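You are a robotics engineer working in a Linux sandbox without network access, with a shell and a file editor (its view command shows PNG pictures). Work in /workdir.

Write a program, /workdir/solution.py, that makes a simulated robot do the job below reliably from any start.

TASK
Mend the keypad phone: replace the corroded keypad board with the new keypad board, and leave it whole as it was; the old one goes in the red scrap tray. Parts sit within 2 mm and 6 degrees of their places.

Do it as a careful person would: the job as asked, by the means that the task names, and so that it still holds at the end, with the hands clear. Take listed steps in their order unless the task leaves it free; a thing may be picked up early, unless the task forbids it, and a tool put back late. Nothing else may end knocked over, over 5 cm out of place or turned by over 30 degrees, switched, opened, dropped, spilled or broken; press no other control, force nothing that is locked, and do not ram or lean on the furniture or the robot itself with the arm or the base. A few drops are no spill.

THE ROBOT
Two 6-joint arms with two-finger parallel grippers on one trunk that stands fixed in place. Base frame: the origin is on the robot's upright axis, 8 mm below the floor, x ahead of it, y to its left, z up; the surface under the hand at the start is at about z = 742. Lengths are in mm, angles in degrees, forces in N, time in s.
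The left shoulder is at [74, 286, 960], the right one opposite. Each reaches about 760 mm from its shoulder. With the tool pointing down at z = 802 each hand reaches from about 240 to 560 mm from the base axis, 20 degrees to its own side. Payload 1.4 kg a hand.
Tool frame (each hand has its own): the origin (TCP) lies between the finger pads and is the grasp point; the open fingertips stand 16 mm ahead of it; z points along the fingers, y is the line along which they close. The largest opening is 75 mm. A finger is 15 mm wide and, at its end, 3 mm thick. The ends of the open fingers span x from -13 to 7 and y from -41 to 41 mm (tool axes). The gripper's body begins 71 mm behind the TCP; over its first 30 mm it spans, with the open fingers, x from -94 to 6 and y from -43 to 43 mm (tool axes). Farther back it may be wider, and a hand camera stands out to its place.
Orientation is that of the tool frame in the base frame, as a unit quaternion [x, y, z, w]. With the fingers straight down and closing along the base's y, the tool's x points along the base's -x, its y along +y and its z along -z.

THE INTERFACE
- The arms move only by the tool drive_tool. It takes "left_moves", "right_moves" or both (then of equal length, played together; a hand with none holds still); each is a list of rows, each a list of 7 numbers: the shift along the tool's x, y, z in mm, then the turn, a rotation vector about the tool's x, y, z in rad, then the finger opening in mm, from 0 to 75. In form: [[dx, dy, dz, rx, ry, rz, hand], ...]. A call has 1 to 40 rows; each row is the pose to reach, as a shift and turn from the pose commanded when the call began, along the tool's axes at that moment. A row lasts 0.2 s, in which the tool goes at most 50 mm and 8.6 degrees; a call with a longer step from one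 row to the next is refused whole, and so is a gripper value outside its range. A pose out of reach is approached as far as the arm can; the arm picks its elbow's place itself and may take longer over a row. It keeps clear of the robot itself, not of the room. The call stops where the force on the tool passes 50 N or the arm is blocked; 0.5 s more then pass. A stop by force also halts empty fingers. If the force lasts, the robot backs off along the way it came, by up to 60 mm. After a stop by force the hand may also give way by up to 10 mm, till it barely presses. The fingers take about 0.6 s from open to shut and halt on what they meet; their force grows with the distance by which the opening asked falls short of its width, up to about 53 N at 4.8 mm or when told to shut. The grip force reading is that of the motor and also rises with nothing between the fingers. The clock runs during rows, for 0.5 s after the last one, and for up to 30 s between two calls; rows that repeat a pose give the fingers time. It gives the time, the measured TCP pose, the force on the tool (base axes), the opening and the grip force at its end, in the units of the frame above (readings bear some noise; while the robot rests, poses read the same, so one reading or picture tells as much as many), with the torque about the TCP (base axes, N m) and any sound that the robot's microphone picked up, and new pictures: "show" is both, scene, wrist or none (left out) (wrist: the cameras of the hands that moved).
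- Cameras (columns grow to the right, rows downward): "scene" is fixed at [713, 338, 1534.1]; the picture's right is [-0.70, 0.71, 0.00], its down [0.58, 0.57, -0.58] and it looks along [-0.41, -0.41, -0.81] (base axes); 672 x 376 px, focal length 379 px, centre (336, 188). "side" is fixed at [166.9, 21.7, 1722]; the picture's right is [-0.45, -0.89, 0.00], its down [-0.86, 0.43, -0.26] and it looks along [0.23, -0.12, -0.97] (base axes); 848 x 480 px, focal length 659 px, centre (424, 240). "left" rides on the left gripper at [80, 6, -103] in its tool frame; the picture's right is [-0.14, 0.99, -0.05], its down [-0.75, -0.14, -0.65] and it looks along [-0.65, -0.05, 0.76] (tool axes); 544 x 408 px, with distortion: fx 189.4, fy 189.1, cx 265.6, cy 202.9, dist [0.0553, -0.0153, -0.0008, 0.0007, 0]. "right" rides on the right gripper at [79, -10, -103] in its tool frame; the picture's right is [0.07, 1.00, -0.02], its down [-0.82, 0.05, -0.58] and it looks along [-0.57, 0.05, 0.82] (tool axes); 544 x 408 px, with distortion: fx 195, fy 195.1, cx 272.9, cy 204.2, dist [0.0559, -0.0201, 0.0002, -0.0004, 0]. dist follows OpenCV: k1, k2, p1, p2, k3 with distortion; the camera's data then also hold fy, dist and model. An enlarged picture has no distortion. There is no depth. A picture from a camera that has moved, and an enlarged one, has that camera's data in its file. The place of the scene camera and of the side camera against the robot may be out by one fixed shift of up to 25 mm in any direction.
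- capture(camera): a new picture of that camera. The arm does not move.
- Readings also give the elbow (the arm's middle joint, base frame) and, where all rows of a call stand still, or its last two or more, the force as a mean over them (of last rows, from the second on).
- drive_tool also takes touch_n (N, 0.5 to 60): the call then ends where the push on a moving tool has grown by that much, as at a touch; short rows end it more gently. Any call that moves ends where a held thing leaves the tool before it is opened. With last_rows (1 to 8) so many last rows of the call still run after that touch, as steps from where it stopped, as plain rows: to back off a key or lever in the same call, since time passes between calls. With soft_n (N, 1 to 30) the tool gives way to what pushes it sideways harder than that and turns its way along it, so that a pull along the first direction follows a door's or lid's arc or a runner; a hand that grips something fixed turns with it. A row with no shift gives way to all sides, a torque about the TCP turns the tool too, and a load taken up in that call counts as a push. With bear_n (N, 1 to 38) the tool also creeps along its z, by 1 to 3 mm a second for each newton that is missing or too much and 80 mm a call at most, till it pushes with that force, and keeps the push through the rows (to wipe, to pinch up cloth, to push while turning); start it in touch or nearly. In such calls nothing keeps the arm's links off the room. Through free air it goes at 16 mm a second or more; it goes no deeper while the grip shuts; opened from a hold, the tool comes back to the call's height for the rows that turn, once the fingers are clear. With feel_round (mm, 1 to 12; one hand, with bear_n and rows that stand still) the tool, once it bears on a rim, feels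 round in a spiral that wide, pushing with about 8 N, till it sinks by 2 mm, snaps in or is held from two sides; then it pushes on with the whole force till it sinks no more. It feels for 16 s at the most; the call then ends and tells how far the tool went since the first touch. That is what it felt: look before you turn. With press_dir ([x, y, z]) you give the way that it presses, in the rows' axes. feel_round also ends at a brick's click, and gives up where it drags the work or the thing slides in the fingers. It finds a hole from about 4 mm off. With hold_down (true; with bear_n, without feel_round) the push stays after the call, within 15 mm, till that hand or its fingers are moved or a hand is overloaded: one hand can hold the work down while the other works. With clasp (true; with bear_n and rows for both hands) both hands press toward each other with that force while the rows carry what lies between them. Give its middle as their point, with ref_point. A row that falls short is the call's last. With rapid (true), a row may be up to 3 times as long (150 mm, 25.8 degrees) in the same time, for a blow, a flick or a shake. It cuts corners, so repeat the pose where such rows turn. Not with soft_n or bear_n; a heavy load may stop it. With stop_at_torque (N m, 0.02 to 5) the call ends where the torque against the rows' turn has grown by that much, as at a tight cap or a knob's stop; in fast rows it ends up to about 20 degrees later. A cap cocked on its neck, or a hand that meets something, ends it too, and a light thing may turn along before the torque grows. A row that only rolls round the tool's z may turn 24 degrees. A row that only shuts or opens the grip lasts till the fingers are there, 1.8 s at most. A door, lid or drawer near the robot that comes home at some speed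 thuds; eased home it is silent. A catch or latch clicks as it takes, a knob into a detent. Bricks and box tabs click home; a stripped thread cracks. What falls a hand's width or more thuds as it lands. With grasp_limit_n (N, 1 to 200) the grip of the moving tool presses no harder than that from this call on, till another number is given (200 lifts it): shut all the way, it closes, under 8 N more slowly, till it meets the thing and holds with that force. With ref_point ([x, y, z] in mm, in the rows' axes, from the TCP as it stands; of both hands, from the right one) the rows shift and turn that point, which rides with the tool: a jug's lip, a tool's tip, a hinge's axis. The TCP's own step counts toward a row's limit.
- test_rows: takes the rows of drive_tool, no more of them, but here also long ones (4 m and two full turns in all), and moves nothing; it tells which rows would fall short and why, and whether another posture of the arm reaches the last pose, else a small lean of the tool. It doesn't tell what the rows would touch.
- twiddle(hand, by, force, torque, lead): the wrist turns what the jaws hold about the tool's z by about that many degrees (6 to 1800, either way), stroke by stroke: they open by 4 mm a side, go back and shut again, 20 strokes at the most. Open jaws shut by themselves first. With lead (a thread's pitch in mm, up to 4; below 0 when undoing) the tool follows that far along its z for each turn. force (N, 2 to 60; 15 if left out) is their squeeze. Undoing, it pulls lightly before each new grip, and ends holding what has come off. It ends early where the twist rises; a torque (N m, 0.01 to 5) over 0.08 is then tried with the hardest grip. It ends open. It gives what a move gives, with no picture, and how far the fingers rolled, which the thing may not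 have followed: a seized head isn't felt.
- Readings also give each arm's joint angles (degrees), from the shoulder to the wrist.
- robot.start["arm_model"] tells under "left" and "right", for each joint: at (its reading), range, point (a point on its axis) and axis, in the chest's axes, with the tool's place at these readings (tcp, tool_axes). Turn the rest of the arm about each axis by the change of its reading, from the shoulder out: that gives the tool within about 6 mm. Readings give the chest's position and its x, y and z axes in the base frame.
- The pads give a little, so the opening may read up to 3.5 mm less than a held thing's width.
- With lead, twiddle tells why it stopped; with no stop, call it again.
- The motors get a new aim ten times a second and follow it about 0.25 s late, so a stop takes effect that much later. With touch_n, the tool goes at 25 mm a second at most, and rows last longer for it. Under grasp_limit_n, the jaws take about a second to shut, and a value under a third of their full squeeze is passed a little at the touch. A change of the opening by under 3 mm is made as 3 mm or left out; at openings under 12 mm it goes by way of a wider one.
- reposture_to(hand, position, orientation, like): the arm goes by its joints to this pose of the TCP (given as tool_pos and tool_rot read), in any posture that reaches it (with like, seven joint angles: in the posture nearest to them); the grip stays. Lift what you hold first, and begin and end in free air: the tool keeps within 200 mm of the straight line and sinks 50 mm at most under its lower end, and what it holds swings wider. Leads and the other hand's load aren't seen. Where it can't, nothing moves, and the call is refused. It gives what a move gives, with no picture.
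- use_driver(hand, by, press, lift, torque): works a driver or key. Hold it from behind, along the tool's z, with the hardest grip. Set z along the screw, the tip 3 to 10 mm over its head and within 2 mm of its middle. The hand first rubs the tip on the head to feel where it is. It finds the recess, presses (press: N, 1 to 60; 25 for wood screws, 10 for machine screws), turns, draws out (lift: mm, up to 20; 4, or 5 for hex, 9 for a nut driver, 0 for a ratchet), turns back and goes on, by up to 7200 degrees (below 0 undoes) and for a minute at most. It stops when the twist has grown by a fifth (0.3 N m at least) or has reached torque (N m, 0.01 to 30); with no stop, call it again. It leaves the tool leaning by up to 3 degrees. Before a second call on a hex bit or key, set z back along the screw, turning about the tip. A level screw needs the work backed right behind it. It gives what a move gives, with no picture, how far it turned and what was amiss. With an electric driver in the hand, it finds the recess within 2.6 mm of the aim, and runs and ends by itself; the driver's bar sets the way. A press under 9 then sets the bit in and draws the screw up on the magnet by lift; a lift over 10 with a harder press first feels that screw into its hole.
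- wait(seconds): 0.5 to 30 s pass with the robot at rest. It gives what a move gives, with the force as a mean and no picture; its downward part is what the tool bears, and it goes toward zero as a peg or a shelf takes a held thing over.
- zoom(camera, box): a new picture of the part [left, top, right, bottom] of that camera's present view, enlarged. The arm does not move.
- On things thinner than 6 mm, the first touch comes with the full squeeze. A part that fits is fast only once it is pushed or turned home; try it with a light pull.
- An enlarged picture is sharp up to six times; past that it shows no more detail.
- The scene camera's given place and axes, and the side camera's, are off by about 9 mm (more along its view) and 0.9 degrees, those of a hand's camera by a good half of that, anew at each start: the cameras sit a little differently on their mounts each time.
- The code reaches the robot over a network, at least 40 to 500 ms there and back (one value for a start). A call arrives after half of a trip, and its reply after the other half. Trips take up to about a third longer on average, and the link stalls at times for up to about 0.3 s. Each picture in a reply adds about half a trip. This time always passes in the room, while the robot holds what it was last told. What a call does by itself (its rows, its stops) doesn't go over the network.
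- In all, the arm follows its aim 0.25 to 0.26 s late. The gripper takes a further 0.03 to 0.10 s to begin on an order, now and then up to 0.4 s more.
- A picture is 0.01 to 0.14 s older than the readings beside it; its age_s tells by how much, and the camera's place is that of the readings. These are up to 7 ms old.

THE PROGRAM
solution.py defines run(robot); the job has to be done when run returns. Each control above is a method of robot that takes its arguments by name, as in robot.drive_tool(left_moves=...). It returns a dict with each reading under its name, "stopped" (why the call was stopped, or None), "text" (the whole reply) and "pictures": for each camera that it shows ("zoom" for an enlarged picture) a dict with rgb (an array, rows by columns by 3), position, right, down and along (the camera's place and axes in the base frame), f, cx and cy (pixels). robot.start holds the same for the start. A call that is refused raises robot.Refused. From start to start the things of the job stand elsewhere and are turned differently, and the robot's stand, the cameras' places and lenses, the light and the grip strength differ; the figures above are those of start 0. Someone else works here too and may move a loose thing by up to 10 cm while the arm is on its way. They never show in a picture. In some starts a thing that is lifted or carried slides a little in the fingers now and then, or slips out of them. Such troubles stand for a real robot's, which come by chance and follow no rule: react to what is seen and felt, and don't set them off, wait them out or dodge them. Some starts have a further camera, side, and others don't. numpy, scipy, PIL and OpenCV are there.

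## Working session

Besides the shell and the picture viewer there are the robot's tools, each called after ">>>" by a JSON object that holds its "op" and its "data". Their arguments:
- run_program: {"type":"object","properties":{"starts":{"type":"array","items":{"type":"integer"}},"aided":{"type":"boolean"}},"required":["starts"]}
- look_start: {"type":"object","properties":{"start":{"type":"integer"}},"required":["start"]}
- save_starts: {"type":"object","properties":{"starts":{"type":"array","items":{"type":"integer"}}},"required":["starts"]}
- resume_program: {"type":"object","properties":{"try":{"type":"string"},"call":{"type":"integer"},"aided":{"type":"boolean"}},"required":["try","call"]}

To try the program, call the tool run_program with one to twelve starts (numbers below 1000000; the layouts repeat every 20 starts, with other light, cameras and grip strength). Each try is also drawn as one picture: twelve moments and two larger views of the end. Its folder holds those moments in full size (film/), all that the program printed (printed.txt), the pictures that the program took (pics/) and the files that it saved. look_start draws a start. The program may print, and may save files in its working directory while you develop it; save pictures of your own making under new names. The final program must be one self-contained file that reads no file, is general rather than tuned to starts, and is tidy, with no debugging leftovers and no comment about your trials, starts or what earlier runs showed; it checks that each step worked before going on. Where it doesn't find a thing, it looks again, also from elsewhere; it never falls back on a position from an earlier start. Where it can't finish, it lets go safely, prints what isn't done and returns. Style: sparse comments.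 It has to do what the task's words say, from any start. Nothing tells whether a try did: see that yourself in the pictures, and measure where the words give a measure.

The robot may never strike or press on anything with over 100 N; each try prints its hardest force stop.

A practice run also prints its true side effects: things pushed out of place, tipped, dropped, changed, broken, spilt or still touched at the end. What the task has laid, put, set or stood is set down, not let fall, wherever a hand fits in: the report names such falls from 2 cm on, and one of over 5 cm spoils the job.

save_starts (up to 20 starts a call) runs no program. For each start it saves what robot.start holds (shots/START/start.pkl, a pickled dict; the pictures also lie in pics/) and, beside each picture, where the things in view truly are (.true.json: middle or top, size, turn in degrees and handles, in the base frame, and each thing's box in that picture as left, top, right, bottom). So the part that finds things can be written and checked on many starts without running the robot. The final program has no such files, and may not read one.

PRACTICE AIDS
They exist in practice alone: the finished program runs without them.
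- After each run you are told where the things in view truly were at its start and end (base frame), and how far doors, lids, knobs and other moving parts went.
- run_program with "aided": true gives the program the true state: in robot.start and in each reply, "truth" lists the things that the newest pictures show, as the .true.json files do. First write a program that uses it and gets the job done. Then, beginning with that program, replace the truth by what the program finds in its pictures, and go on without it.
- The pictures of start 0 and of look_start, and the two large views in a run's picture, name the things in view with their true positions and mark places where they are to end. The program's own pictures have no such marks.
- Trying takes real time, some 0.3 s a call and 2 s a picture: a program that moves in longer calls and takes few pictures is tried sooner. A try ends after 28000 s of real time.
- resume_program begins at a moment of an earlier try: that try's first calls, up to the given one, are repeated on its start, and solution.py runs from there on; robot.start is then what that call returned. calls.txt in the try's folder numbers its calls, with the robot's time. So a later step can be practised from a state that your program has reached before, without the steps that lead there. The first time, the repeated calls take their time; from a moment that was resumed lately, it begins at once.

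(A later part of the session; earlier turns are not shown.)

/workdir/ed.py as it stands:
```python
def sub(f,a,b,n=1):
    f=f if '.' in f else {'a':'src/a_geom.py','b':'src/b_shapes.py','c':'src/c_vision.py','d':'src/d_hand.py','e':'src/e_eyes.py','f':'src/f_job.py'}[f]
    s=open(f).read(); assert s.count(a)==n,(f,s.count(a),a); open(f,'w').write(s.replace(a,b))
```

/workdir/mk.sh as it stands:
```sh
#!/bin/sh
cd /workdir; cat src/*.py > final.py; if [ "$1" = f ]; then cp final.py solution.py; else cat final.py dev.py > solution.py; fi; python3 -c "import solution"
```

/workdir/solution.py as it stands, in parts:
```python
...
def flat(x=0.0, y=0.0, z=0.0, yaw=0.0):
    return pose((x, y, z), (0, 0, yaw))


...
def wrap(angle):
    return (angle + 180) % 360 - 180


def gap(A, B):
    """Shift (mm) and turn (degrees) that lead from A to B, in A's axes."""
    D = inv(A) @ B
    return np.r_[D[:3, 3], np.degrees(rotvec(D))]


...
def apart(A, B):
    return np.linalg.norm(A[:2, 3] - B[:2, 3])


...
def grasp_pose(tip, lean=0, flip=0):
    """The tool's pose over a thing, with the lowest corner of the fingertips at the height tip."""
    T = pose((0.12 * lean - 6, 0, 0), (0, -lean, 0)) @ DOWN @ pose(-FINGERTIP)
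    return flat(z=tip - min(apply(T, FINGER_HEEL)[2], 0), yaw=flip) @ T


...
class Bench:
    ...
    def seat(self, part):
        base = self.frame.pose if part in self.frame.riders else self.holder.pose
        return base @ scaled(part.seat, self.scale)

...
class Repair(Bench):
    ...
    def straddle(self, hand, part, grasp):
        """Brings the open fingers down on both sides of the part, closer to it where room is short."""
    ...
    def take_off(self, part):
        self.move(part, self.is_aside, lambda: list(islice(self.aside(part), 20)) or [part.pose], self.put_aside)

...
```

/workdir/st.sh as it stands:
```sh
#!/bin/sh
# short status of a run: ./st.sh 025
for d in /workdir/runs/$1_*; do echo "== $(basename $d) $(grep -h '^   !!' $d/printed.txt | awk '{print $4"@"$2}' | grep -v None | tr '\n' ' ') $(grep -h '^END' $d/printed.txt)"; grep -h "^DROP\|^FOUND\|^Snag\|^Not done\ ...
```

```bash
cd /workdir && awk '/^DROP/{f=1} f' runs/063_start92/printed.txt | grep -v "phone holder r\|mid frame\|keypad\|display" | cut -c1-140 | head -75
```

```text
DROP [51.2  0.4  5. ] yaw 20 tilt 9 v031 t 228
    go r (376.7,-22.2,800.9 y-5.7 t0.0) err [ 0.7 -0.7 -1.7] [-0.2  0.2  0.1] short -1.7 F [-1.3 -0.4  0.2] se e77
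   v035 r earpiece r 4 q 0.72 [ 2.3  0.3  0.3 -0.1 -0.3 28.9] (427.4,-26.5,753.2 y23.6 t0.0)
   v035 r earpiece r 14 q 0.76 [ 2.3  0.3  0.3 -0.1 -0.3 29. ] (427.4,-26.5,753.2 y23.7 t0.0)
> install earpiece t 234
> search earpiece t 234
    go r (415.5,-25.6,915.8 y-5.3 t5.0) err [-2.6  3.   1.8] [-0.8  0.  -0.1] short 1.8 F [-2.4 -0.4 -1. ]  e52
> spot right earpiece True t 238
   v036 r earpiece r 14 q 0.17 [ 5.8  8.6 -6.   0.   0.  -2.6] (634.1,183.6,729.3 y24.0 t0.0)
   v036 r earpiece r 14 q 0.39 [-1.6  3.9 -6.   0.   0.   1.7] (630.0,170.0,729.3 y118.3 t0.0)
   v036 r earpiece r 14 q 0.17 [-5.8 -8.7 -6.   0.   0.  -2.5] (634.1,183.6,729.3 y-156.0 t0.0)
   v036 r earpiece r 14 q 0.39 [ 1.6 -3.9 -6.   0.   0.   1.7] (630.0,170.0,729.3 y-61.7 t0.0)
   v037 r earpiece r 14 q 0.22 [  2.6  11.   18.    0.    0.  -10.6] (426.5,-33.4,753.2 y113.1 t0.0)
   v037 r earpiece r 14 q 0.94 [  6.6  -5.6  18.    0.    0.  -14.3] (428.5,-28.4,753.2 y-160.6 t0.0)
   v037 r earpiece r 4 q 0.88 [ 0.   0.   0.   0.   0.  -0.1] (428.5,-28.5,753.2 y-160.7 t0.0)
   v037 r earpiece r 14 q 0.22 [ -2.6 -11.   18.    0.    0.  -10.6] (426.5,-33.4,753.2 y-66.9 t0.0)
   v037 r earpiece r 14 q 0.94 [ -6.6   5.6  18.    0.    0.  -14.3] (428.5,-28.4,753.2 y19.4 t0.0)
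   v037 r earpiece r 4 q 0.88 [-0.  -0.   0.   0.   0.  -0.1] (428.5,-28.5,753.2 y19.3 t0.0)
> pick earpiece right 0 180 t 238
    go r (426.6,-29.1,797.2 y19.3 t0.0) err [ 0.1 -0.2  0.3] [ 0.1 -0.1  0. ] short 0.3 F [ 2.7  1.9 -0.4] se e54
   v038 r earpiece r 4 q 0.88 [ 0.5 -2.4  0.   0.   0.   2.1] (427.2,-26.4,753.2 y-158.6 t0.0)
    go r (425.4,-27.1,778.2 y21.4 t0.0) err [ 0.  -0.8  0.9] [ 0.2 -0.1  0.1] short 0.9 F [2.4 0.9 0.2] se e57
   v039 r earpiece r 4 q 0.88 [-0.1 -0.2  0.   0.   0.   0.8] (427.3,-26.2,753.2 y-157.8 t0.0)
    go r (425.4,-27.0,772.2 y22.2 t0.0) err [1.6 2.1 2.6] [-0.2 -0.3 -0.1] short 2.6 F [1.5 1.7 1.2] se e56
    go r (425.4,-27.0,772.2 y22.2 t0.0) err [0.4 0.9 2.6] [-0.2 -0.4 -0.1] short 2.6 F [0.  0.  2.8] se e57
    go r (425.4,-27.0,772.2 y22.2 t0.0) err [1.1 0.8 2.8] [-0.2 -0.3  0. ] short 2.8 F [-0.5 -0.4  0. ] se e57
    go r (425.4,-27.0,790.1 y22.2 t0.0) err [ -5.3  -3.5 -12.6] [0.3 1.5 0. ] short -12.5 F [-0.6 -0.6 -0.7]  e57
    go r (425.4,-27.0,797.2 y22.2 t0.0) err [-0.5 -0.6 -0.8] [ 0.4  0.2 -0.1] short -0.8 F [-3.1 -1.5  0.9] se e54
   v040 r earpiece r 4 q 0.50 [ 0.5 -0.1  0.   0.   0.  -1.2] (426.7,-26.3,753.2 y-159.0 t0.0)
   v040 r earpiece r 14 q 0.89 [ 0.5 -0.1  0.   0.   0.  -1.3] (426.7,-26.3,753.2 y-159.2 t0.0)
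    go r (424.9,-27.0,779.2 y20.8 t0.0) err [-2.5 -1.6 -3.5] [0.1 0.6 0.1] short -3.5 F [-3.4 -3.5 -0.3] se e57
   v041 r earpiece r 4 q 0.94 [0. 0. 0. 0. 0. 2.] (426.7,-26.3,753.2 y-157.2 t0.0)
    go r (424.9,-27.1,772.2 y22.8 t0.0) err [1.5 0.9 3.1] [-0.1 -0.1  0. ] short 3.1 F [1.  0.  1.3] sesh e56
    go r (424.9,-27.1,772.2 y22.8 t0.0) err [0.2 0.9 2.8] [-0.2 -0.5 -0.1] short 2.8 F [-3.5 -2.1  0.5] sesh e58
    go r (424.9,-27.1,772.2 y22.8 t0.0) err [1.1 0.7 2.9] [-0.2 -0.4  0.4] short 2.9 F [2.7 1.8 4.5] sesh e57
   fingers 0 0.0
Snag: the grip on the earpiece is 0.0 mm wide.
> empty_hands t 287
   fingers 12.0 12.0
    go r (426.0,-28.7,799.3 y22.7 t0.4) err [-1.  -1.2 -7.1] [0.4 0.3 0.1] short -7.1 F [2.  0.3 0.2] se e56
    go r (376.5,-22.0,800.8 y-5.3 t0.0) err [-0.5 -0.7 -2.2] [0.2 0.3 0. ] short -2.2 F [0.2 0.3 0.7] se e77
> take_off earpiece t 301
> pick earpiece right 0 180 t 301
    go r (424.9,-27.1,797.2 y22.8 t0.0) err [-2.1 -1.6 -4.8] [ 0.2  0.7 -0.3] short -4.8 F [-2.7 -1.7 -0.4] se e54
   v045 r earpiece r 4 q 0.62 [1.8 0.1 0.  0.  0.  8. ] (425.1,-27.0,753.3 y-149.2 t0.0)
   v045 r earpiece r 14 q 0.62 [1.8 0.1 0.  0.  0.  8. ] (425.1,-27.0,753.3 y-149.2 t0.0)
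Snag: the earpiece isn't where it was.
> empty_hands t 307
    go r (376.7,-22.2,800.9 y-5.7 t0.0) err [0.2 1.7 2.5] [-0.2 -0.3 -0.2] short 2.5 F [-1.2 -1.4 -0.4] se e78
> install earpiece t 315
> search earpiece t 315
    go r (415.5,-25.2,915.8 y-5.3 t5.0) err [-1.7  2.9 -0.2] [-0.6  0.7  0.2] short -0.2 F [-2.7 -1.3 -1.4]  e51
> spot right earpiece True t 320
   v049 r earpiece r 14 q 0.22 [ 3.2  9.7 18.   0.   0.  -5.6] (425.9,-35.9,753.3 y129.4 t0.0)
   v049 r earpiece r 14 q 0.88 [  5.1  -6.8  18.    0.    0.  -15.6] (426.6,-30.1,753.3 y-150.6 t0.0)
   v049 r earpiece r 4 q 0.91 [ 0.  0.  0.  0.  0. -0.] (426.6,-30.1,753.3 y-150.6 t0.0)
   v049 r earpiece r 14 q 0.22 [-3.2 -9.7 18.   0.   0.  -5.6] (425.9,-35.9,753.3 y-50.6 t0.0)
   v049 r earpiece r 14 q 0.88 [ -5.1   6.7  18.    0.    0.  -15.6] (426.6,-30.1,753.3 y29.4 t0.0)
   v049 r earpiece r 4 q 0.91 [-0. -0.  0.  0.  0. -0.] (426.6,-30.1,753.3 y29.4 t0.0)
> pick earpiece right 0 180 t 320
    go r (424.9,-31.1,797.3 y29.4 t0.0) err [ 0.5 -0.1 -0.9] [ 0.  -0.  -0.1] short -0.9 F [0.9 1.6 0.5] se e55
   v050 r earpiece r 4 q 0.88 [-0.2 -3.3  0.   0.   0.   2.2] (425.2,-27.1,753.3 y-148.4 t0.0)
    go r (423.5,-28.1,778.3 y31.6 t0.0) err [-0.7 -0.7 -0.2] [0.  0.2 0.1] short -0.2 F [-1.7 -0.8 -0.1] se e57
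   v051 r earpiece r 4 q 0.72 [-0.1 -0.2  0.   0.   0.   1. ] (425.1,-26.9,753.3 y-147.4 t0.0)
    go r (423.4,-28.0,772.3 y32.6 t0.0) err [3.3 0.7 2.4] [ 0.  -0.4  0.2] short 2.4 F [-0.5 -0.1  1.1] se e57
    go r (423.4,-28.0,772.3 y32.6 t0.0) err [1.  0.5 3.1] [-0.  -0.3  0.2] short 3.1 F [0.4 1.2 0.5] se e58
    go r (423.4,-28.0,772.3 y32.6 t0.0) err [-0.1  1.4  2.9] [-0.1 -0.5 -0.2] short 2.9 F [-2.8 -0.8  0.9] se e58
    go r (423.4,-28.0,790.2 y32.6 t0.0) err [-2.9 -0.8 -8.3] [-0.1  0.7 -0.2] short -8.2 F [ 2.8  1.7 -1.3]  e57
    go r (423.4,-28.0,797.3 y32.6 t0.0) err [-1.4 -1.5 -5.4] [-0.1  0.7 -0.1] short -5.3 F [ 2.2  1.3 -0.2] se e56
   v052 r earpiece r 4 q 0.80 [ 0.3 -0.2  0.   0.   0.   0.4] (424.8,-26.9,753.3 y-147.0 t0.0)
    go r (423.1,-28.0,779.3 y33.0 t0.0) err [-0.4  0.  -0.7] [0.  0.4 0. ] short -0.7 F [ 0.5 -0.3  0.6] se e57
   v053 r earpiece r 4 q 0.76 [0.  0.  0.  0.  0.  0.7] (424.8,-26.9,753.3 y-146.3 t0.0)
    go r (423.1,-28.1,772.3 y33.7 t0.0) err [1.  1.8 5.2] [ 0.  -0.6  0.2] short 5.2 F [ 1.1  0.5 -0.5] sesh e58
    go r (423.1,-28.1,772.3 y33.7 t0.0) err [0.5 1.2 2.1] [-0.2 -0.4  0.1] short 2.1 F [-0.2 -0.2  3.9] sesh e58
    go r (423.1,-28.1,772.3 y33.7 t0.0) err [ 1.1 -0.8  2.4] [-0.  -0.3 -0.1] short 2.4 F [-1.  -1.1  0.9] sesh e58
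```

```bash
cd /workdir && cat > e_.py <<'E'
from ed import sub
sub('e','if thing in (self.tray, self.frame) or not self.calibrated:','if thing in (self.tray, self.frame, self.earpiece) or not self.calibrated:')
sub('f','''        off_display = flat(3 if part is self.earpiece else 0)
        try:
            self.straddle(hand, part, off_display @ grasp_pose(part.tip, lean, flip))
''','''        grasp = grasp_pose(part.tip, lean, flip)
        if part is self.earpiece:  # the fingers have to pass the display
            skew = wrap(2 * gap(part.pose, self.seat(part))[5]) / 2
            grasp = flat(yaw=skew * (abs(skew) < 35 and apart(part.pose, self.seat(part)) < 8)) @ flat(2) @ grasp
        try:
            self.straddle(hand, part, grasp)
''')
sub('f','''                if rider is self.earpiece and not rider.lost:
                    self.take_off(rider)  # on the table it lies level for a new grip
''','')
E
python e_.py; ./mk.sh; cat askew.py >> solution.py; python -c "import solution"
```

```text
(no output)
```

>>> {"op": "run_program", "data": {"starts": [11,5,92,10,2,4], "aided": true}}

```text
start 11: the program ran to its end; ended at 747 s after 279 calls; force stops 0; side effects: none; picture: runs/064_start11/film.png
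truly, at the start (base frame, mm): new keypad board middle [490.0, -78.0, 752.0], turned -83.0 degrees; grey rubber keypad middle [342.0, 144.0, 772.0], turned -77.0 degrees; small phone display middle [386.0, 154.0, 770.0], turned -77.0 degrees; black back shell middle [365.0, 149.0, 759.0], turned -77.0 degrees; orange front cover middle [365.0, 149.0, 766.0], turned -77.0 degrees; scrap top [291.0, 457.0, 747.0], turned -76.0 degrees; red scrap tray middle [291.0, 457.0, 755.0], turned -76.0 degrees; narrow board rest middle [490.0, -79.0, 747.0], turned -105.0 degrees; leaflet middle [659.0, 212.0, 885.0], turned -76.0 degrees
truly, at the end (base frame, mm): new keypad board middle [490.0, -78.0, 752.0], turned -83.0 degrees; white mid frame middle [364.0, 149.0, 766.0], turned -77.0 degrees; grey rubber keypad middle [342.0, 144.0, 772.0], turned -77.0 degrees; small phone display middle [386.0, 154.0, 770.0], turned -76.0 degrees; black back shell middle [365.0, 149.0, 759.0], turned -77.0 degrees; orange front cover middle [365.0, 149.0, 766.0], turned -77.0 degrees; scrap top [291.0, 457.0, 747.0], turned -76.0 degrees; red scrap tray middle [291.0, 457.0, 755.0], turned -76.0 degrees; privacy film pack middle [278.0, -570.0, 651.0], turned 13.0 degrees; screen glass pack middle [281.0, -601.0, 653.0], turned 12.0 degrees; earpiece pack middle [279.0, -634.0, 641.0], turned 13.0 degrees; privacy film pack middle [306.0, -656.0, 644.0], turned 12.0 degrees; lens guard pack middle [307.0, -685.0, 643.0], turned 13.0 degrees; narrow board rest middle [490.0, -79.0, 747.0], turned -105.0 degrees
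0 t0.0) err [-1.8  0.3 -1.7] [ 0.1  0.5 -0.2] short -1.8 F [-1.  -0.4 -1.3]  e118
END t 747 cpu 27
=============================================================================================================================================================================================================================================================================================================================================================================================================================================================================================================================================================================================================================================================================================================================================================================================================================================================================================================================================================================================================================================================================================================================================================================================================================================================================================================================================================================================================================================================================================================================================================================================================================================================================================================================================================================================================================================================================================================================================================================================================================================================================================================================================================================================================================================================================================================================================================================================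===================================================================================================

start 5: the program ran to its end; ended at 2512 s after 1305 calls; force stops 0; side effects: none; picture: runs/064_start5/film.png
truly, at the start (base frame, mm): new keypad board middle [520.0, -190.0, 736.0], turned -75.0 degrees; grey rubber keypad middle [457.0, -71.0, 754.0], turned -79.0 degrees; small phone display middle [500.0, -63.0, 752.0], turned -79.0 degrees; black back shell middle [479.0, -67.0, 742.0], turned -79.0 degrees; orange front cover middle [479.0, -67.0, 749.0], turned -79.0 degrees; scrap top [517.0, 303.0, 730.0], turned -95.0 degrees; red scrap tray middle [517.0, 303.0, 738.0], turned -95.0 degrees; narrow board rest middle [515.0, -192.0, 730.0], turned -45.0 degrees; leaflet middle [751.0, -25.0, 858.0], turned -77.0 degrees
truly, at the end (base frame, mm): new keypad board middle [520.0, -190.0, 736.0], turned -75.0 degrees; white mid frame middle [479.0, -67.0, 748.0], turned -79.0 degrees; grey rubber keypad middle [458.0, -71.0, 754.0], turned -80.0 degrees; small phone display middle [499.0, -62.0, 752.0], turned -79.0 degrees; gold earpiece middle [378.0, -94.0, 734.0], turned 12.0 degrees; black back shell middle [479.0, -67.0, 742.0], turned -79.0 degrees; orange front cover middle [368.0, 19.0, 735.0], turned -80.0 degrees; corroded keypad board middle [480.0, -67.0, 744.0], turned -79.0 degrees; scrap top [517.0, 303.0, 730.0], turned -95.0 degrees; coiled cable middle [299.0, 667.0, 897.0]; narrow board rest middle [515.0, -192.0, 730.0], turned -45.0 degrees; red scrap tray middle [517.0, 303.0, 738.0], turned -95.0 degrees; bottom right small parts cabinet drawer middle [520.0, 688.0, 920.0], slid to 0.0 (shut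 0.0, open 125.0); third right small parts cabinet drawer middle [520.0, 688.0, 993.0], slid to 0.0 (shut 0.0, open 125.0); second right small parts cabinet drawer middle [520.0, 688.0, 1066.0], slid to 0.0 (shut 0.0, open 125.0)
truly, parts that move: bottom right small parts cabinet drawer slides from 0 (shut) to 125 (open) mm: 0 at the start, 0 to 0 on the way, 0 at the end; second right small parts cabinet drawer slides from 0 (shut) to 125 (open) mm: 0 at the start, 0 to 0 on the way, 0 at the end; top drawer slides from 0 (shut) to 475 (open) mm: 0 at the start, 0 to 0 on the way, 0 at the end; third right small parts cabinet drawer slides from 0 (shut) to 125 (open) mm: 0 at the start, 0 to 0 on the way, 0 at the end
n.py", line 1422, in attempt
    raise Trouble from trouble
<run_path>.Trouble

END t 2512 cpu 139
==============================================================================================================================================================================================================================================================================================================================================================================================================================================================================================================================================================================================================================================================================================================================================================================================================================================================================================================================================================================================================================================================================================================================================================================================================================================================================================================================================================================================================================================================================================================================================================================================================================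==================================================================================================================================================================================================================================================================================================================================================================================================================================================================================================================================================================================================================================================================================================================================================================================================================================================================

start 92: the program ran to its end; ended at 924 s after 383 calls; force stops 0; side effects: none; picture: runs/064_start92/film.png
truly, at the start (base frame, mm): new keypad board middle [484.0, -292.0, 740.0], turned -101.0 degrees; grey rubber keypad middle [352.0, -21.0, 758.0], turned -96.0 degrees; small phone display middle [396.0, -25.0, 757.0], turned -96.0 degrees; black back shell middle [374.0, -23.0, 747.0], turned -96.0 degrees; orange front cover middle [374.0, -23.0, 753.0], turned -96.0 degrees; scrap top [431.0, 319.0, 734.0], turned -113.0 degrees; narrow board rest middle [486.0, -293.0, 734.0], turned -76.0 degrees; red scrap tray middle [431.0, 319.0, 742.0], turned -113.0 degrees; leaflet middle [613.0, -21.0, 858.0], turned -100.0 degrees
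truly, at the end (base frame, mm): new keypad board middle [484.0, -292.0, 740.0], turned -101.0 degrees; grey rubber keypad middle [352.0, -21.0, 758.0], turned -96.0 degrees; small phone display middle [397.0, -25.0, 757.0], turned -96.0 degrees; black back shell middle [374.0, -23.0, 747.0], turned -96.0 degrees; orange front cover middle [374.0, -23.0, 753.0], turned -96.0 degrees; scrap top [431.0, 319.0, 734.0], turned -113.0 degrees; red scrap tray middle [431.0, 319.0, 742.0], turned -113.0 degrees; narrow board rest middle [486.0, -293.0, 734.0], turned -76.0 degrees; privacy film pack middle [54.0, -673.0, 639.0], turned -6.0 degrees
0 t0.0) err [-1.2  2.4 -2.6] [-0.   0.5  0.4] short -2.6 F [-0.3  0.4 -0.4]  e121
END t 924 cpu 33
================================================================================================================================================================================================================================================================================================================================================================================================================================================================================================================================================================================================================================================================================================================================================================================================================================================================================================================================================================================================================================================================================================================================================================================================================================================================================================================================================================================================================================================================================================================================================================================================================================================================================================================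================================================================================================================================================================================================================================================================================================================================================================================================================================================================================================================================================================================================================================================================================================================================================================================

start 10: the program ran to its end; ended at 816 s after 391 calls; force stops 0; side effects: none; picture: runs/064_start10/film.png
truly, at the start (base frame, mm): new keypad board middle [522.0, -256.0, 748.0], turned 65.0 degrees; grey rubber keypad middle [408.0, 55.0, 766.0], turned -91.0 degrees; small phone display middle [453.0, 54.0, 764.0], turned -91.0 degrees; black back shell middle [431.0, 55.0, 754.0], turned -91.0 degrees; orange front cover middle [431.0, 55.0, 761.0], turned -91.0 degrees; scrap top [437.0, 320.0, 742.0], turned -89.0 degrees; red scrap tray middle [437.0, 320.0, 750.0], turned -89.0 degrees; narrow board rest middle [518.0, -258.0, 742.0], turned -134.0 degrees; leaflet middle [723.0, 56.0, 880.0], turned -90.0 degrees
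truly, at the end (base frame, mm): new keypad board middle [522.0, -256.0, 748.0], turned 65.0 degrees; white mid frame middle [431.0, 55.0, 760.0], turned -91.0 degrees; grey rubber keypad middle [409.0, 55.0, 766.0], turned -91.0 degrees; small phone display middle [453.0, 54.0, 764.0], turned -91.0 degrees; gold earpiece middle [480.0, 54.0, 764.0], turned -91.0 degrees; black back shell middle [431.0, 55.0, 754.0], turned -91.0 degrees; orange front cover middle [431.0, 55.0, 761.0], turned -91.0 degrees; scrap top [437.0, 320.0, 742.0], turned -89.0 degrees; red scrap tray middle [437.0, 320.0, 750.0], turned -89.0 degrees; privacy film pack middle [167.0, -620.0, 647.0], turned -1.0 degrees; narrow board rest middle [518.0, -258.0, 742.0], turned -134.0 degrees; screen glass pack middle [162.0, -651.0, 644.0], turned -2.0 degrees; earpiece pack middle [153.0, -682.0, 633.0], turned -1.0 degrees; privacy film pack middle [172.0, -710.0, 641.0], turned -2.0 degrees
0 t0.0) err [ 2.3  0.4 -1.5] [ 0.2 -0.3 -0.3] short -1.4 F [ 1.4  0.  -1.2]  e119
END t 816 cpu 35
====================================================================================================================================================================================================================================================================================================================================================================================================================================================================================================================================================================================================================================================================================================================================================================================================================================================================================================================================================================================================================================================================================================================================================================================================================================================================================================================================================================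============================================================================================================================================================================================================================================================================================================================================================================================================================================================================================================================================================================================================================================================================================================================================================================================================================================================================================================================================================================================================================================================================================================================

start 2: the program ran to its end; ended at 1179 s after 924 calls; force stops 0; side effects: none; picture: runs/064_start2/film.png
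truly, at the start (base frame, mm): new keypad board middle [523.0, -307.0, 746.0], turned 98.0 degrees; grey rubber keypad middle [323.0, -42.0, 764.0], turned -91.0 degrees; small phone display middle [367.0, -43.0, 763.0], turned -91.0 degrees; black back shell middle [345.0, -42.0, 753.0], turned -91.0 degrees; orange front cover middle [345.0, -42.0, 759.0], turned -91.0 degrees; scrap top [461.0, 188.0, 740.0], turned -106.0 degrees; red scrap tray middle [461.0, 188.0, 749.0], turned -106.0 degrees; leaflet middle [647.0, -30.0, 871.0], turned -93.0 degrees; narrow board rest middle [519.0, -308.0, 740.0], turned -109.0 degrees
truly, at the end (base frame, mm): 
n.py", line 1422, in attempt
    raise Trouble from trouble
<run_path>.Trouble

END t 1179 cpu 104
===================================================================================================================================================================================================================================================================================================================================================================================================================================================================================================================================================================================================================================================================================================================================================================================================================================================================================================================================================================================================================================================================================================================================================================================================================================================================================================================================================================================================================================================================================================================================================================================================================================================================================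=============================================================================================================================================================================================================================================================================================================================================================================================================================================================================================================================================================================================================================================================================================================================================================================================================

start 4: the program ran to its end; ended at 1242 s after 753 calls; force stops 0; side effects: none; picture: runs/064_start4/film.png
truly, at the start (base frame, mm): new keypad board middle [321.0, -403.0, 753.0], turned -95.0 degrees; grey rubber keypad middle [269.0, -70.0, 772.0], turned -95.0 degrees; small phone display middle [314.0, -74.0, 770.0], turned -95.0 degrees; black back shell middle [292.0, -72.0, 760.0], turned -95.0 degrees; orange front cover middle [292.0, -72.0, 767.0], turned -95.0 degrees; scrap top [400.0, 220.0, 747.0], turned -148.0 degrees; leaflet middle [516.0, -99.0, 870.0], turned -102.0 degrees; narrow board rest middle [327.0, -401.0, 748.0], turned -95.0 degrees; red scrap tray middle [400.0, 220.0, 755.0], turned -148.0 degrees
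truly, at the end (base frame, mm): new keypad board middle [321.0, -403.0, 753.0], turned -95.0 degrees; white mid frame middle [293.0, -72.0, 766.0], turned -95.0 degrees; grey rubber keypad middle [270.0, -70.0, 772.0], turned -95.0 degrees; small phone display middle [314.0, -74.0, 770.0], turned -95.0 degrees; gold earpiece middle [303.0, -158.0, 747.0], turned -92.0 degrees; black back shell middle [292.0, -72.0, 760.0], turned -95.0 degrees; orange front cover middle [296.0, 33.0, 753.0], turned -95.0 degrees; corroded keypad board middle [292.0, -72.0, 762.0], turned -95.0 degrees; scrap top [400.0, 220.0, 747.0], turned -148.0 degrees; narrow board rest middle [327.0, -401.0, 748.0], turned -95.0 degrees; red scrap tray middle [400.0, 220.0, 755.0], turned -148.0 degrees; coiled cable middle [347.0, 634.0, 915.0]; leaflet middle [516.0, -99.0, 870.0], turned -102.0 degrees; bottom right small parts cabinet drawer middle [537.0, 644.0, 937.0], slid to 0.0 (shut 0.0, open 125.0)
truly, parts that move: bottom right small parts cabinet drawer slides from 0 (shut) to 125 (open) mm: 0 at the start, 0 to 0 on the way, 0 at the end; third right small parts cabinet drawer slides from 0 (shut) to 125 (open) mm: 0 at the start, 0 to 0 on the way, 0 at the end; second right small parts cabinet drawer slides from 0 (shut) to 125 (open) mm: 0 at the start, 0 to 0 on the way, 0 at the end; top drawer slides from 0 (shut) to 475 (open) mm: 0 at the start, 0 to 0 on the way, 0 at the end
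on.py", line 1422, in attempt
    raise Trouble from trouble
<run_path>.Trouble

END t 1242 cpu 71
=============================================================================================================================================================================================================================================================================================================================================================================================================================================================================================================================================================================================================================================================================================================================================================================================================================================================================================================================================================================================================================================================================================================================================================================================================================================================================================================================================================================================================================================================================================================================================================================================================================================================================================================================================================================================================================================================================================================================================================================================================================================================================================================================================================================================================================================================================================================================================================================================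===================================================================================================
```

```bash
cd /workdir && ./st.sh 064; for s in 11 5; do grep -A4 "^> spot . *.* front cover" runs/064_start$s/printed.txt | grep -v "^    go" | cut -c1-120 | head -20; done
```

```text
== 064_start10 pop@125 snap@804  END t 816 cpu 35
      1 FOUND at first [49.  -0.1  4. ] yaw 0 tilt 0 (-0.0,0.1,0.2 y0.5 t0.2)
      1 Snag (harness) the grip on the earpiece is 17.7 mm wide
      1 DROP [49.  -0.1  4. ] yaw 0 tilt 0 v032 t 228
      1 FOUND [50.  -0.1  4. ] yaw 0 tilt 0 (0.1,0.4,0.2 y-0.5 t0.2) [] v036 t 232
      1 DROP [51.  -0.1  5. ] yaw 17 tilt 9 v042 t 285
      1 Snag: the grip on the earpiece is 0.0 mm wide.
      1 FOUND [50.  -0.1  4. ] yaw 0 tilt 0 (-0.3,0.4,0.2 y0.8 t0.3) [] v065 t 390
      1 DROP [49.1 -3.1  5. ] yaw 9 tilt 9 v073 t 442
      4 Snag: the earpiece isn't where it was.
      1 FOUND [49.  -0.1  4. ] yaw 0 tilt 0 (-0.3,0.2,0.2 y0.7 t0.2) [] v141 t 723
      1 The phone ok
== 064_start11 pop@138 snap@732  END t 747 cpu 27
      1 FOUND at first [51.4  0.4  4. ] yaw 0 tilt 0 (0.2,0.0,0.0 y0.1 t0.2)
      1 DROP [52.1 -1.7  4. ] yaw -19 tilt 7 v030 t 248
      1 FOUND [51.4 -0.5  4. ] yaw 1 tilt 0 (0.3,-0.2,0.0 y1.5 t0.2) [] v050 t 332
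      1 DROP [51.4 -0.5  5. ] yaw 17 tilt 8 v055 t 380
      1 FOUND [51.2 -0.5  4. ] yaw -1 tilt 0 (0.2,-0.2,0.0 y-0.6 t0.1) [] v071 t 453
      1 DROP [50.4  0.7  5. ] yaw -11 tilt 8 v076 t 510
      1 FOUND [51.4  0.4  4. ] yaw 1 tilt 0 (0.5,0.0,0.0 y0.8 t0.2) [] v095 t 597
      1 Snag: the front cover isn't where it was.
      1 The phone ok
== 064_start2 pop,@110 snap@112  END t 1179 cpu 104
      1 FOUND at first [49.  -0.1  4. ] yaw 0 tilt 0 (-0.1,0.0,0.2 y0.2 t0.2)
      1 DROP [49. -2.  4.] yaw 9 tilt 20 v030 t 214
      2 Snag: the earpiece isn't seen in the hand.
      1 Snag: the earpiece isn't where it was.
      6 Snag: the earpiece isn't found.
      1 CRASH Tb (most recent call last):
== 064_start4 pop@112  END t 1242 cpu 71
      1 FOUND at first [50.2 -0.6  4. ] yaw 0 tilt 0 (-0.1,-0.0,0.2 y-0.0 t0.2)
      1 DROP [51.1  1.5  5. ] yaw -11 tilt 9 v031 t 210
      1 FOUND [50.2 -0.6  4. ] yaw 2 tilt 0 (-0.1,-0.2,0.1 y1.7 t0.2) [] v048 t 271
      1 DROP [51.2  0.5  6. ] yaw 15 tilt 4 v053 t 311
      1 FOUND [50.2 -0.6  4. ] yaw 0 tilt 0 (-0.2,0.3,0.1 y0.0 t0.1) [] v068 t 366
      1 Snag (harness) the right arm stopped in row 7 (right hand): the held thing left the tool; the commanded pose is now the 
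      1 DROP [50.2 -0.6  4. ] yaw 0 tilt 0 v070 t 396
      5 Snag: the earpiece isn't seen in the hand.
      1 Snag: the earpiece isn't where it was.
      3 Snag: the earpiece isn't found.
      1 CRASH Tb (most recent call last):
== 064_start5 pop@141  END t 2512 cpu 139
      1 FOUND at first [47.9 -0.1  4. ] yaw -1 tilt 0 (-0.5,-0.3,0.1 y0.0 t0.1)
      1 DROP [51.   0.3  5. ] yaw 20 tilt 8 v032 t 247
      1 Snag: the grip on the earpiece is 17.1 mm wide.
      1 FOUND [47.9 -0.1  4. ] yaw 0 tilt 0 (-0.5,-0.2,0.1 y0.0 t0.1) [] v055 t 359
      1 DROP [50.   0.5  5. ] yaw 13 tilt 13 v061 t 415
      1 Snag: the earpiece isn't seen in the hand.
      8 Snag: the earpiece isn't found.
      1 CRASH Tb (most recent call last):
== 064_start92 pop@114 snap@911  END t 924 cpu 33
      1 Snag: the right arm stopped in row 8 (right hand): the held thing left the tool; the commanded pose is now the measured 
      1 FOUND at first [50.2  0.3  4. ] yaw 0 tilt 0 (-0.3,-0.1,0.3 y-0.3 t0.4)
      1 DROP [50.1  1.2  5. ] yaw -12 tilt 23 v035 t 253
      1 Snag: the earpiece isn't seen in the hand.
      1 FOUND [50.2  0.3  4. ] yaw -1 tilt 0 (-0.1,0.3,0.3 y-1.3 t0.3) [] v063 t 397
      1 DROP [50.6 -2.7  5. ] yaw -18 tilt 9 v068 t 447
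      1 Snag: the earpiece isn't seen in the hand.
      1 FOUND [49.4 -0.8  4. ] yaw 0 tilt 0 (-0.4,-0.1,0.3 y0.2 t0.3) [] v108 t 669
      1 DROP [51.3 -0.6  5. ] yaw 20 tilt 9 v113 t 711
      1 FOUND [50.4 -0.7  4. ] yaw -1 tilt 0 (-0.4,0.0,0.2 y-1.2 t0.4) [] v139 t 826
      1 The phone ok
> spot left front cover False t 14
   v001 l front cover r 14 q 0.94 [-5.5  0.5  8.1 -0.9  1.  -0.2] (362.9,134.2,754.1 y7.3 t1.3)
   v001 l front cover r 4 q 0.94 [-0. -0.  0. -0.  0. -0.] (362.9,134.2,754.1 y7.3 t1.4)
   v001 l front cover r 14 q 0.94 [ 15.9   0.2 -29.1  -0.9   1.   -0.2] (362.8,134.2,754.3 y7.3 t1.4)
   v001 l front cover r 4 q 0.94 [ 0.1 -0.  -0.1 -0.  -0.   0. ] (362.9,134.2,754.1 y7.3 t1.4)
--
> spot left front cover t 20
   v003 l front cover r 14 q 0.97 [-7.   8.4 16.  -0.5  0.7 -0.4] (349.1,146.7,762.0 y7.5 t0.9)
   v003 l front cover r 4 q 0.97 [-0.  0.  0.  0.  0. -0.] (349.1,146.7,762.0 y7.5 t0.9)
   v003 l front cover r 14 q 0.97 [  4.6  -7.  -18.8  -0.4   0.8  -0.4] (349.1,146.7,762.1 y7.5 t0.9)
   v003 l front cover r 4 q 0.97 [ 0.  -0.  -0.1 -0.  -0.   0. ] (349.1,146.7,762.0 y7.5 t0.9)
--
> spot right front cover t 52
   v008 r front cover r 14 q 0.27 [ 2.8  8.  -6.8  2.3 -2.6 -1.9] (379.4,205.3,734.8 y12.0 t3.5)
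   v008 r front cover r 14 q 0.95 [-0.6 -0.3 -3.1  3.6 -2.2 -1.7] (366.5,171.4,770.8 y12.3 t4.2)
   v008 r front cover r 4 q 0.95 [ 0.  0. -0.  0. -0. -0.] (366.6,171.5,770.8 y12.3 t4.2)
   v008 r front cover r 14 q 0.22 [-10.3  -9.4  20.6   7.2  -2.7  -1.9] (382.5,210.1,729.9 y12.0 t7.7)
--
> spot left front cover True t 613
   v097 l front cover r 14 q 0.99 [-0.   0.7 -4.2  0.7  0.4  0.5] (312.1,261.7,740.5 y10.2 t0.8)
> spot right front cover False t 13
   v001 r front cover r 14 q 0.39 [ 23.8  -0.1 -31.6   0.9  -1.2  -0.3] (478.7,-69.2,714.4 y10.0 t1.5)
   v001 r front cover r 14 q 0.26 [ -4.3   5.  -10.7   0.5   1.9  -0.3] (418.3,-74.0,773.0 y10.0 t2.0)
   v001 r front cover r 14 q 0.96 [-3.7  0.7  5.   0.6  3.  -0.4] (483.3,-68.5,713.3 y10.0 t3.0)
   v001 r front cover r 4 q 0.96 [-0.  0.  0.  0.  0.  0.] (483.2,-68.5,713.4 y10.0 t3.0)
--
> spot right front cover t 19
   v003 r front cover r 14 q 0.96 [  4.6   7.9 -15.6   1.3   1.8   0.9] (478.1,-60.5,730.4 y9.9 t2.2)
   v003 r front cover r 4 q 0.95 [ 0.   0.  -0.1  0.  -0.  -0. ] (478.1,-60.5,730.3 y9.9 t2.2)
   v003 r front cover r 14 q 0.42 [ -4.   10.4 -14.3   2.3   1.7   0.9] (458.6,-78.1,765.5 y9.9 t2.9)
   v003 r front cover r 14 q 0.95 [-8.7 -8.9 18.   1.4  1.7  0.8] (478.2,-60.4,730.2 y9.8 t2.2)
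--
> spot left front cover t 51
   v008 l front cover r 14 q 0.95 [-4.1  4.   7.6  0.1  2.5 -0.6] (468.2,-65.0,739.7 y9.4 t2.5)
   v008 l front cover r 4 q 0.95 [-0.  0.  0.  0.  0. -0.] (468.1,-65.0,739.7 y9.4 t2.5)
   v008 l front cover r 14 q 0.95 [  7.5 -11.3 -25.8   0.2   2.6  -0.6] (468.1,-65.0,739.8 y9.4 t2.6)
   v008 l front cover r 4 q 0.95 [ 0.  -0.  -0.1 -0.  -0.   0. ] (468.1,-65.0,739.7 y9.4 t2.5)
```

```bash
cd /workdir && for s in 4 5 2; do echo "=== $s"; grep -n "^Snag\|^DROP\|earpiece r .* q 0.[6-9]\|earpiece r .* q 1\|fingers\|^> p" runs/064_start$s/printed.txt | awk -F: -v n=$(grep -n "^DROP" runs/064_start$s/printed.txt | tail -1 | cut -d: -f1) '$1>=n' | cut -c1-125 | head -42; done
```

```text
=== 4
292:DROP [50.2 -0.6  4. ] yaw 0 tilt 0 v070 t 396
307:> pick earpiece right 0 0 t 401
317:   fingers 0 14.8
322:Snag: the earpiece isn't seen in the hand.
324:> put_on_table right (283.9,-166.1,737.5 y-5.1 t0.0) t 428
329:   fingers 26.8 27.0
331:   v079 r earpiece r 4 q 0.75 [ 3.9  0.5 -4.1 -0.6  0.6 -0.9] (290.9,-163.5,737.5 y-6.0 t0.0)
343:> pick earpiece right 0 0 t 448
349:   v084 r earpiece r 14 q 0.62 [ 0.1  1.1  0.   0.   0.  -0.3] (288.5,-164.2,737.5 y-6.5 t0.0)
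351:   v085 r earpiece r 4 q 0.94 [-1.  -0.3  0.   0.   0.   0.6] (287.5,-164.4,737.5 y-5.9 t0.0)
353:   fingers 0 15.1
357:> put_in_phone right (331.8,-80.1,761.0 y-5.2 t0.1) t 474
367:   v089 r earpiece r 4 q 0.75 [-0.  -0.5  0.   0.  -0.  -0.2] (331.9,-80.8,766.9 y-5.5 t0.1)
374:   v091 r earpiece r 4 q 1.00 [ 1.   1.4  0.  -0.  -0.  -3.6] (333.7,-76.8,763.7 y-8.9 t0.6)
381:   v093 r earpiece r 4 q 1.00 [ 1.   0.4  0.   0.   0.  -3.6] (332.3,-78.7,763.4 y-8.9 t1.3)
392:   v096 r earpiece r 4 q 1.00 [ 0.9  1.1  0.   0.   0.  -2.7] (332.9,-78.9,767.0 y-8.0 t0.2)
399:   v098 r earpiece r 4 q 0.67 [-0.   0.6 -0.   0.   0.   0.9] (333.6,-78.4,767.7 y-4.2 t0.3)
402:   v099 r earpiece r 4 q 1.00 [ 0.9  0.9  0.  -0.   0.  -1.7] (332.7,-79.9,766.3 y-6.8 t0.1)
409:   v101 r earpiece r 4 q 1.00 [ 1.2  0.8  0.   0.   0.  -0.8] (335.6,-77.1,762.8 y-5.9 t0.7)
427:   fingers 27.1 27.0
430:   v106 r earpiece r 4 q 0.91 [ 1.8  4.2 -1.6 -1.1  0.2  2.4] (334.8,-75.6,761.0 y-1.9 t0.0)
431:> pick earpiece right 0 0 t 564
434:   v107 r earpiece r 4 q 0.94 [-0.1 -0.2  0.   0.   0.  -1.6] (334.7,-75.7,761.0 y-3.5 t0.0)
437:   v108 r earpiece r 4 q 0.94 [-0.   0.1  0.   0.   0.  -0.8] (334.7,-75.6,761.0 y-4.3 t0.0)
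439:   fingers 0 15.1
444:> put_in_phone right (331.8,-80.1,761.0 y-5.2 t0.1) t 588
458:   v113 r earpiece r 4 q 1.00 [  0.4  -5.9  -0.   -0.   -0.  -81.4] (333.0,-86.1,761.0 y-86.7 t0.1)
459:   v113 r earpiece r 14 q 1.00 [  0.4  -5.9  -0.   -0.   -0.  -81.5] (333.0,-86.1,761.0 y-86.8 t0.1)
460:Snag: the earpiece isn't seen in the hand.
462:> put_on_table right (283.9,-166.1,737.5 y-5.3 t0.0) t 607
464:   v114 r earpiece r 4 q 1.00 [  0.3  -5.9   0.    0.   -0.  -82.1] (283.2,-171.6,756.0 y-87.4 t0.1)
465:   v114 r earpiece r 14 q 1.00 [  0.3  -5.9   0.    0.   -0.  -82.1] (283.2,-171.6,756.0 y-87.4 t0.1)
467:   fingers 27.1 27.0
469:   v115 r earpiece r 4 q 0.94 [-0.4  0.3 -4.8 -0.4  0.4 -1.4] (286.9,-163.8,737.5 y-6.7 t0.0)
481:> pick earpiece right 0 0 t 626
484:   v119 r earpiece r 14 q 0.69 [-2.5 -1.1  0.   0.   0.   0.1] (284.3,-164.6,737.5 y-6.6 t0.0)
486:   v120 r earpiece r 4 q 0.94 [-0.6 -0.5  0.   0.   0.   0.8] (283.6,-165.1,737.5 y-5.7 t0.0)
488:   fingers 0 14.8
492:> put_in_phone right (331.8,-79.9,761.1 y-5.3 t0.2) t 649
503:   v124 r earpiece r 14 q 0.67 [ 0.   0.9  0.   0.  -0.   0.1] (332.3,-79.0,766.8 y-5.2 t0.3)
508:Snag: the earpiece isn't seen in the hand.
510:> put_on_table right (283.9,-166.1,737.5 y-5.4 t0.0) t 669
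=== 5
254:DROP [50.   0.5  5. ] yaw 13 tilt 13 v061 t 415
266:   v065 r earpiece r 4 q 0.88 [2.4 0.8 0.1 0.  0.  8.9] (534.6,-60.6,747.5 y19.2 t0.0)
268:> pick earpiece right 15 0 t 421
271:   v066 r earpiece r 4 q 0.94 [-0.1  0.1  0.   0.   0.   0.7] (534.5,-60.5,747.5 y19.9 t0.0)
274:   v067 r earpiece r 4 q 0.78 [ 0.1  0.   0.   0.   0.  -2. ] (534.6,-60.5,747.5 y17.9 t0.0)
277:   fingers 0 14.6
282:> put_in_phone right (532.4,-61.8,747.4 y10.3 t0.0) t 456
284:   v069 r earpiece r 4 q 1.00 [ 0.3  2.   0.  -0.   0.   0. ] (532.9,-59.4,759.2 y10.3 t0.1)
291:   v071 r earpiece r 4 q 0.89 [ 1.6 -1.4 -0.   0.   0.  -0.7] (532.7,-63.9,748.2 y9.6 t0.2)
294:   v072 r earpiece r 4 q 1.00 [ -1.3  -0.2  -0.    0.    0.  -10.9] (530.4,-62.5,754.4 y-0.8 t0.3)
297:   v073 r earpiece r 4 q 1.00 [ 0.1  0.1 -0.   0.   0.  -1.3] (533.4,-60.9,755.0 y9.1 t0.1)
300:   v074 r earpiece r 4 q 1.00 [-0.1  0.   0.  -0.  -0.   0.2] (530.6,-62.7,749.9 y10.3 t0.2)
303:   v075 r earpiece r 4 q 1.00 [ 0.   0.   0.   0.  -0.   0.8] (533.6,-61.0,751.0 y11.1 t0.4)
306:   v076 r earpiece r 4 q 1.00 [ 0.  -0.   0.   0.  -0.   0.1] (533.3,-61.7,752.6 y10.6 t0.3)
309:   v077 r earpiece r 4 q 1.00 [ 0.1  0.1 -0.   0.  -0.  -0.1] (531.8,-60.3,747.2 y10.0 t0.3)
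312:   v078 r earpiece r 4 q 1.00 [-0.1 -0.2 -0.  -0.  -0.   0.3] (530.9,-62.7,747.9 y10.7 t0.1)
315:   v079 r earpiece r 4 q 1.00 [ 0.   0.2 -0.   0.   0.   0.2] (534.2,-60.8,752.1 y10.6 t0.3)
318:   v080 r earpiece r 4 q 1.00 [-0.  -0.1  0.   0.  -0.  -0.2] (534.0,-62.9,760.5 y9.9 t0.4)
321:   v081 r earpiece r 4 q 1.00 [-0.   0.  -0.   0.   0.   0.8] (534.2,-60.2,754.8 y11.2 t0.2)
324:   v082 r earpiece r 4 q 1.00 [ 0.   0.  -0.  -0.  -0.  -0.4] (531.0,-60.9,751.9 y10.1 t0.3)
327:   v083 r earpiece r 4 q 1.00 [-0.  -0.   0.  -0.  -0.  -0.2] (531.7,-62.2,752.2 y10.0 t0.2)
330:   v084 r earpiece r 4 q 1.00 [ 0.  -0.   0.  -0.  -0.   0.4] (531.1,-62.7,753.8 y10.8 t0.2)
333:   v085 r earpiece r 4 q 1.00 [ 0.1  0.1 -0.  -0.  -0.  -0.9] (534.1,-60.9,754.4 y9.5 t0.4)
336:   v086 r earpiece r 4 q 1.00 [0.  0.1 0.  0.  0.  1.2] (533.3,-61.4,749.6 y11.4 t0.2)
339:   v087 r earpiece r 4 q 1.00 [-0.  -0.1  0.  -0.  -0.  -0.1] (531.4,-62.1,749.5 y10.0 t0.0)
341:   fingers 26.3 26.3
344:   v088 r earpiece r 4 q 0.81 [ 2.4 -0.2 -1.8  0.1  0.1 -0.1] (533.7,-61.8,747.5 y9.8 t0.0)
345:> pick earpiece right 15 0 t 557
348:   v089 r earpiece r 4 q 0.94 [-0.1  0.1  0.   0.   0.  -0.6] (533.6,-61.7,747.5 y9.2 t0.0)
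356:   fingers 0 14.2
361:> put_in_phone right (532.4,-61.8,747.4 y10.3 t0.0) t 593
378:   fingers 26.2 26.2
381:   v096 r earpiece r 4 q 0.94 [ 0.8  0.5 -0.4 -0.1  0.3 -0.3] (534.0,-61.6,747.5 y10.5 t0.0)
382:> pick earpiece right 15 0 t 620
385:   v097 r earpiece r 4 q 0.94 [-0.1 -0.   0.   0.   0.   0.5] (533.9,-61.6,747.5 y11.0 t0.0)
388:   v098 r earpiece r 4 q 0.75 [-0.2 -0.6  0.   0.   0.  -0.1] (533.8,-62.2,747.5 y10.9 t0.0)
390:   fingers 0 14.2
393:   v099 r earpiece r 4 q 0.75 [ 0.1  1.1  0.   0.   0.  -0. ] (530.6,-63.4,769.3 y10.8 t0.7)
394:> put_in_phone right (532.4,-61.8,747.4 y10.3 t0.0) t 648
400:   v101 r earpiece r 4 q 0.67 [-0.  0. -0.  0.  0.  0.] (533.3,-61.6,753.6 y10.1 t0.2)
447:   v113 r earpiece r 4 q 0.80 [ 0.  -0.8  0.   0.   0.  -1.2] (530.1,-63.7,751.2 y9.3 t0.4)
454:   v115 r earpiece r 4 q 0.86 [-0.  -0.4  0.  -0.  -0.  -1.6] (533.4,-61.0,747.5 y8.6 t0.4)
=== 2
146:DROP [49. -2.  4.] yaw 9 tilt 20 v030 t 214
158:   v034 r earpiece r 4 q 0.89 [-0.4 -1.   0.3 -0.2 -0.2 10.4] (390.8,-45.0,757.3 y10.5 t0.0)
160:> pick earpiece right 0 0 t 219
163:   v035 r earpiece r 4 q 0.81 [-0.1 -0.   0.   0.   0.  -0.4] (390.7,-45.0,757.3 y10.1 t0.0)
166:   v036 r earpiece r 4 q 0.88 [ 0.1 -0.   0.   0.   0.   0.2] (390.8,-45.1,757.3 y10.3 t0.0)
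168:   fingers 0 14.7
173:Snag: the earpiece isn't seen in the hand.
175:> put_on_table right (292.6,46.1,733.8 y10.2 t0.0) t 247
180:   fingers 26.7 26.6
183:   v039 r earpiece r 14 q 0.94 [ 15.2  -1.3  -8.8  -0.7   0.7 -14.9] (311.1,51.0,733.8 y-4.6 t0.0)
195:> pick earpiece left 0 0 t 266
198:   v043 l earpiece r 4 q 0.69 [-4.1 -0.5  0.   0.   0.  -3.8] (307.0,50.9,733.8 y-8.4 t0.0)
203:   v045 l earpiece r 4 q 0.81 [-0.3  0.3  0.   0.   0.  -1.4] (306.6,51.0,733.8 y-7.9 t0.0)
205:   fingers 0 14.7
209:> put_in_phone left (391.3,-44.7,757.1 y-0.3 t0.2) t 299
219:   v049 l earpiece r 4 q 0.89 [ 0.2 -0.5  0.  -0.   0.   0.3] (391.4,-44.8,762.1 y0.1 t0.1)
222:   v050 l earpiece r 4 q 0.67 [ 0.4 -0.5  0.  -0.   0.   0.1] (390.9,-44.5,761.9 y-0.4 t0.4)
239:Snag: the earpiece isn't seen in the hand.
241:> put_on_table left (307.6,46.0,733.8 y-0.4 t0.0) t 335
246:   fingers 26.7 26.6
248:   v056 l earpiece r 4 q 0.94 [ 3.3 -3.1 -7.1  0.4  0.8 -5.8] (314.5,39.6,733.8 y-6.3 t0.0)
261:> pick earpiece left 0 0 t 362
266:Snag: the earpiece isn't where it was.
285:   v064 l earpiece r 14 q 0.94 [ 2.  -0.  -6.   0.   0.  -6.6] (333.2,121.2,733.8 y-6.6 t0.0)
286:   v064 l earpiece r 4 q 0.94 [-0.  -0.   0.   0.   0.  -0.3] (333.2,121.2,733.8 y-6.9 t0.0)
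313:   v070 r earpiece r 14 q 0.94 [-0.5  4.2 -6.   0.   0.  -5.9] (328.2,117.9,733.8 y-5.9 t0.0)
314:   v070 r earpiece r 4 q 0.81 [-0.1  0.1  0.   0.   0.  -0.1] (328.2,118.1,733.8 y-6.0 t0.0)
324:   v073 l earpiece r 14 q 0.94 [ 1.  -0.7 -6.   0.   0.  -6.5] (333.5,123.1,733.8 y-6.5 t0.0)
325:   v073 l earpiece r 4 q 0.94 [ 0.  -0.3  0.   0.   0.  -0.9] (333.5,122.8,733.8 y-7.4 t0.0)
338:   v077 l earpiece r 14 q 0.94 [ 0.4  0.2 -6.   0.   0.  -5.7] (334.1,125.2,733.8 y-5.7 t0.0)
339:   v077 l earpiece r 4 q 0.94 [-0.  -0.3  0.   0.   0.  -0.3] (334.1,124.9,733.8 y-6.0 t0.0)
369:   v087 r earpiece r 14 q 0.94 [ 2.1  2.2 -6.   0.   0.  -5.6] (329.6,122.2,733.8 y-5.6 t0.0)
370:   v087 r earpiece r 4 q 0.94 [-0.   0.   0.   0.   0.  -0.1] (329.5,122.2,733.8 y-5.7 t0.0)
382:   v091 r earpiece r 14 q 0.81 [ 0.5  2.  -6.   0.   0.  -6.8] (331.7,118.2,733.8 y-6.8 t0.0)
383:   v091 r earpiece r 4 q 0.75 [ 0.1  0.1  0.   0.   0.  -0.1] (331.8,118.3,733.8 y-6.9 t0.0)
397:   v095 l earpiece r 14 q 0.75 [ 0.4 -1.1 -6.   0.   0.  -5.8] (334.2,126.4,733.8 y-5.8 t0.0)
398:   v095 l earpiece r 4 q 0.74 [-0.6 -0.1  0.   0.   0.  -0.6] (333.5,126.4,733.8 y-6.4 t0.0)
402:   v097 l earpiece r 14 q 0.69 [-4.3 21.8 17.5  0.   0.   0.5] (339.5,-51.9,757.3 y0.5 t0.0)
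408:   v098 r earpiece r 14 q 0.94 [ 2.5  3.5 -6.   0.   0.  -5.3] (326.3,118.5,733.8 y-5.3 t0.0)
409:   v098 r earpiece r 4 q 0.94 [-0.   0.1  0.   0.   0.  -0.1] (326.2,118.6,733.8 y-5.4 t0.0)
415:   v100 r earpiece r 14 q 0.91 [ 0.9  3.6 -6.   0.   0.  -5.9] (329.7,114.8,733.8 y-5.9 t0.0)
416:   v100 r earpiece r 4 q 0.88 [-0.1  0.1  0.   0.   0.  -0.2] (329.6,114.9,733.8 y-6.1 t0.0)
```

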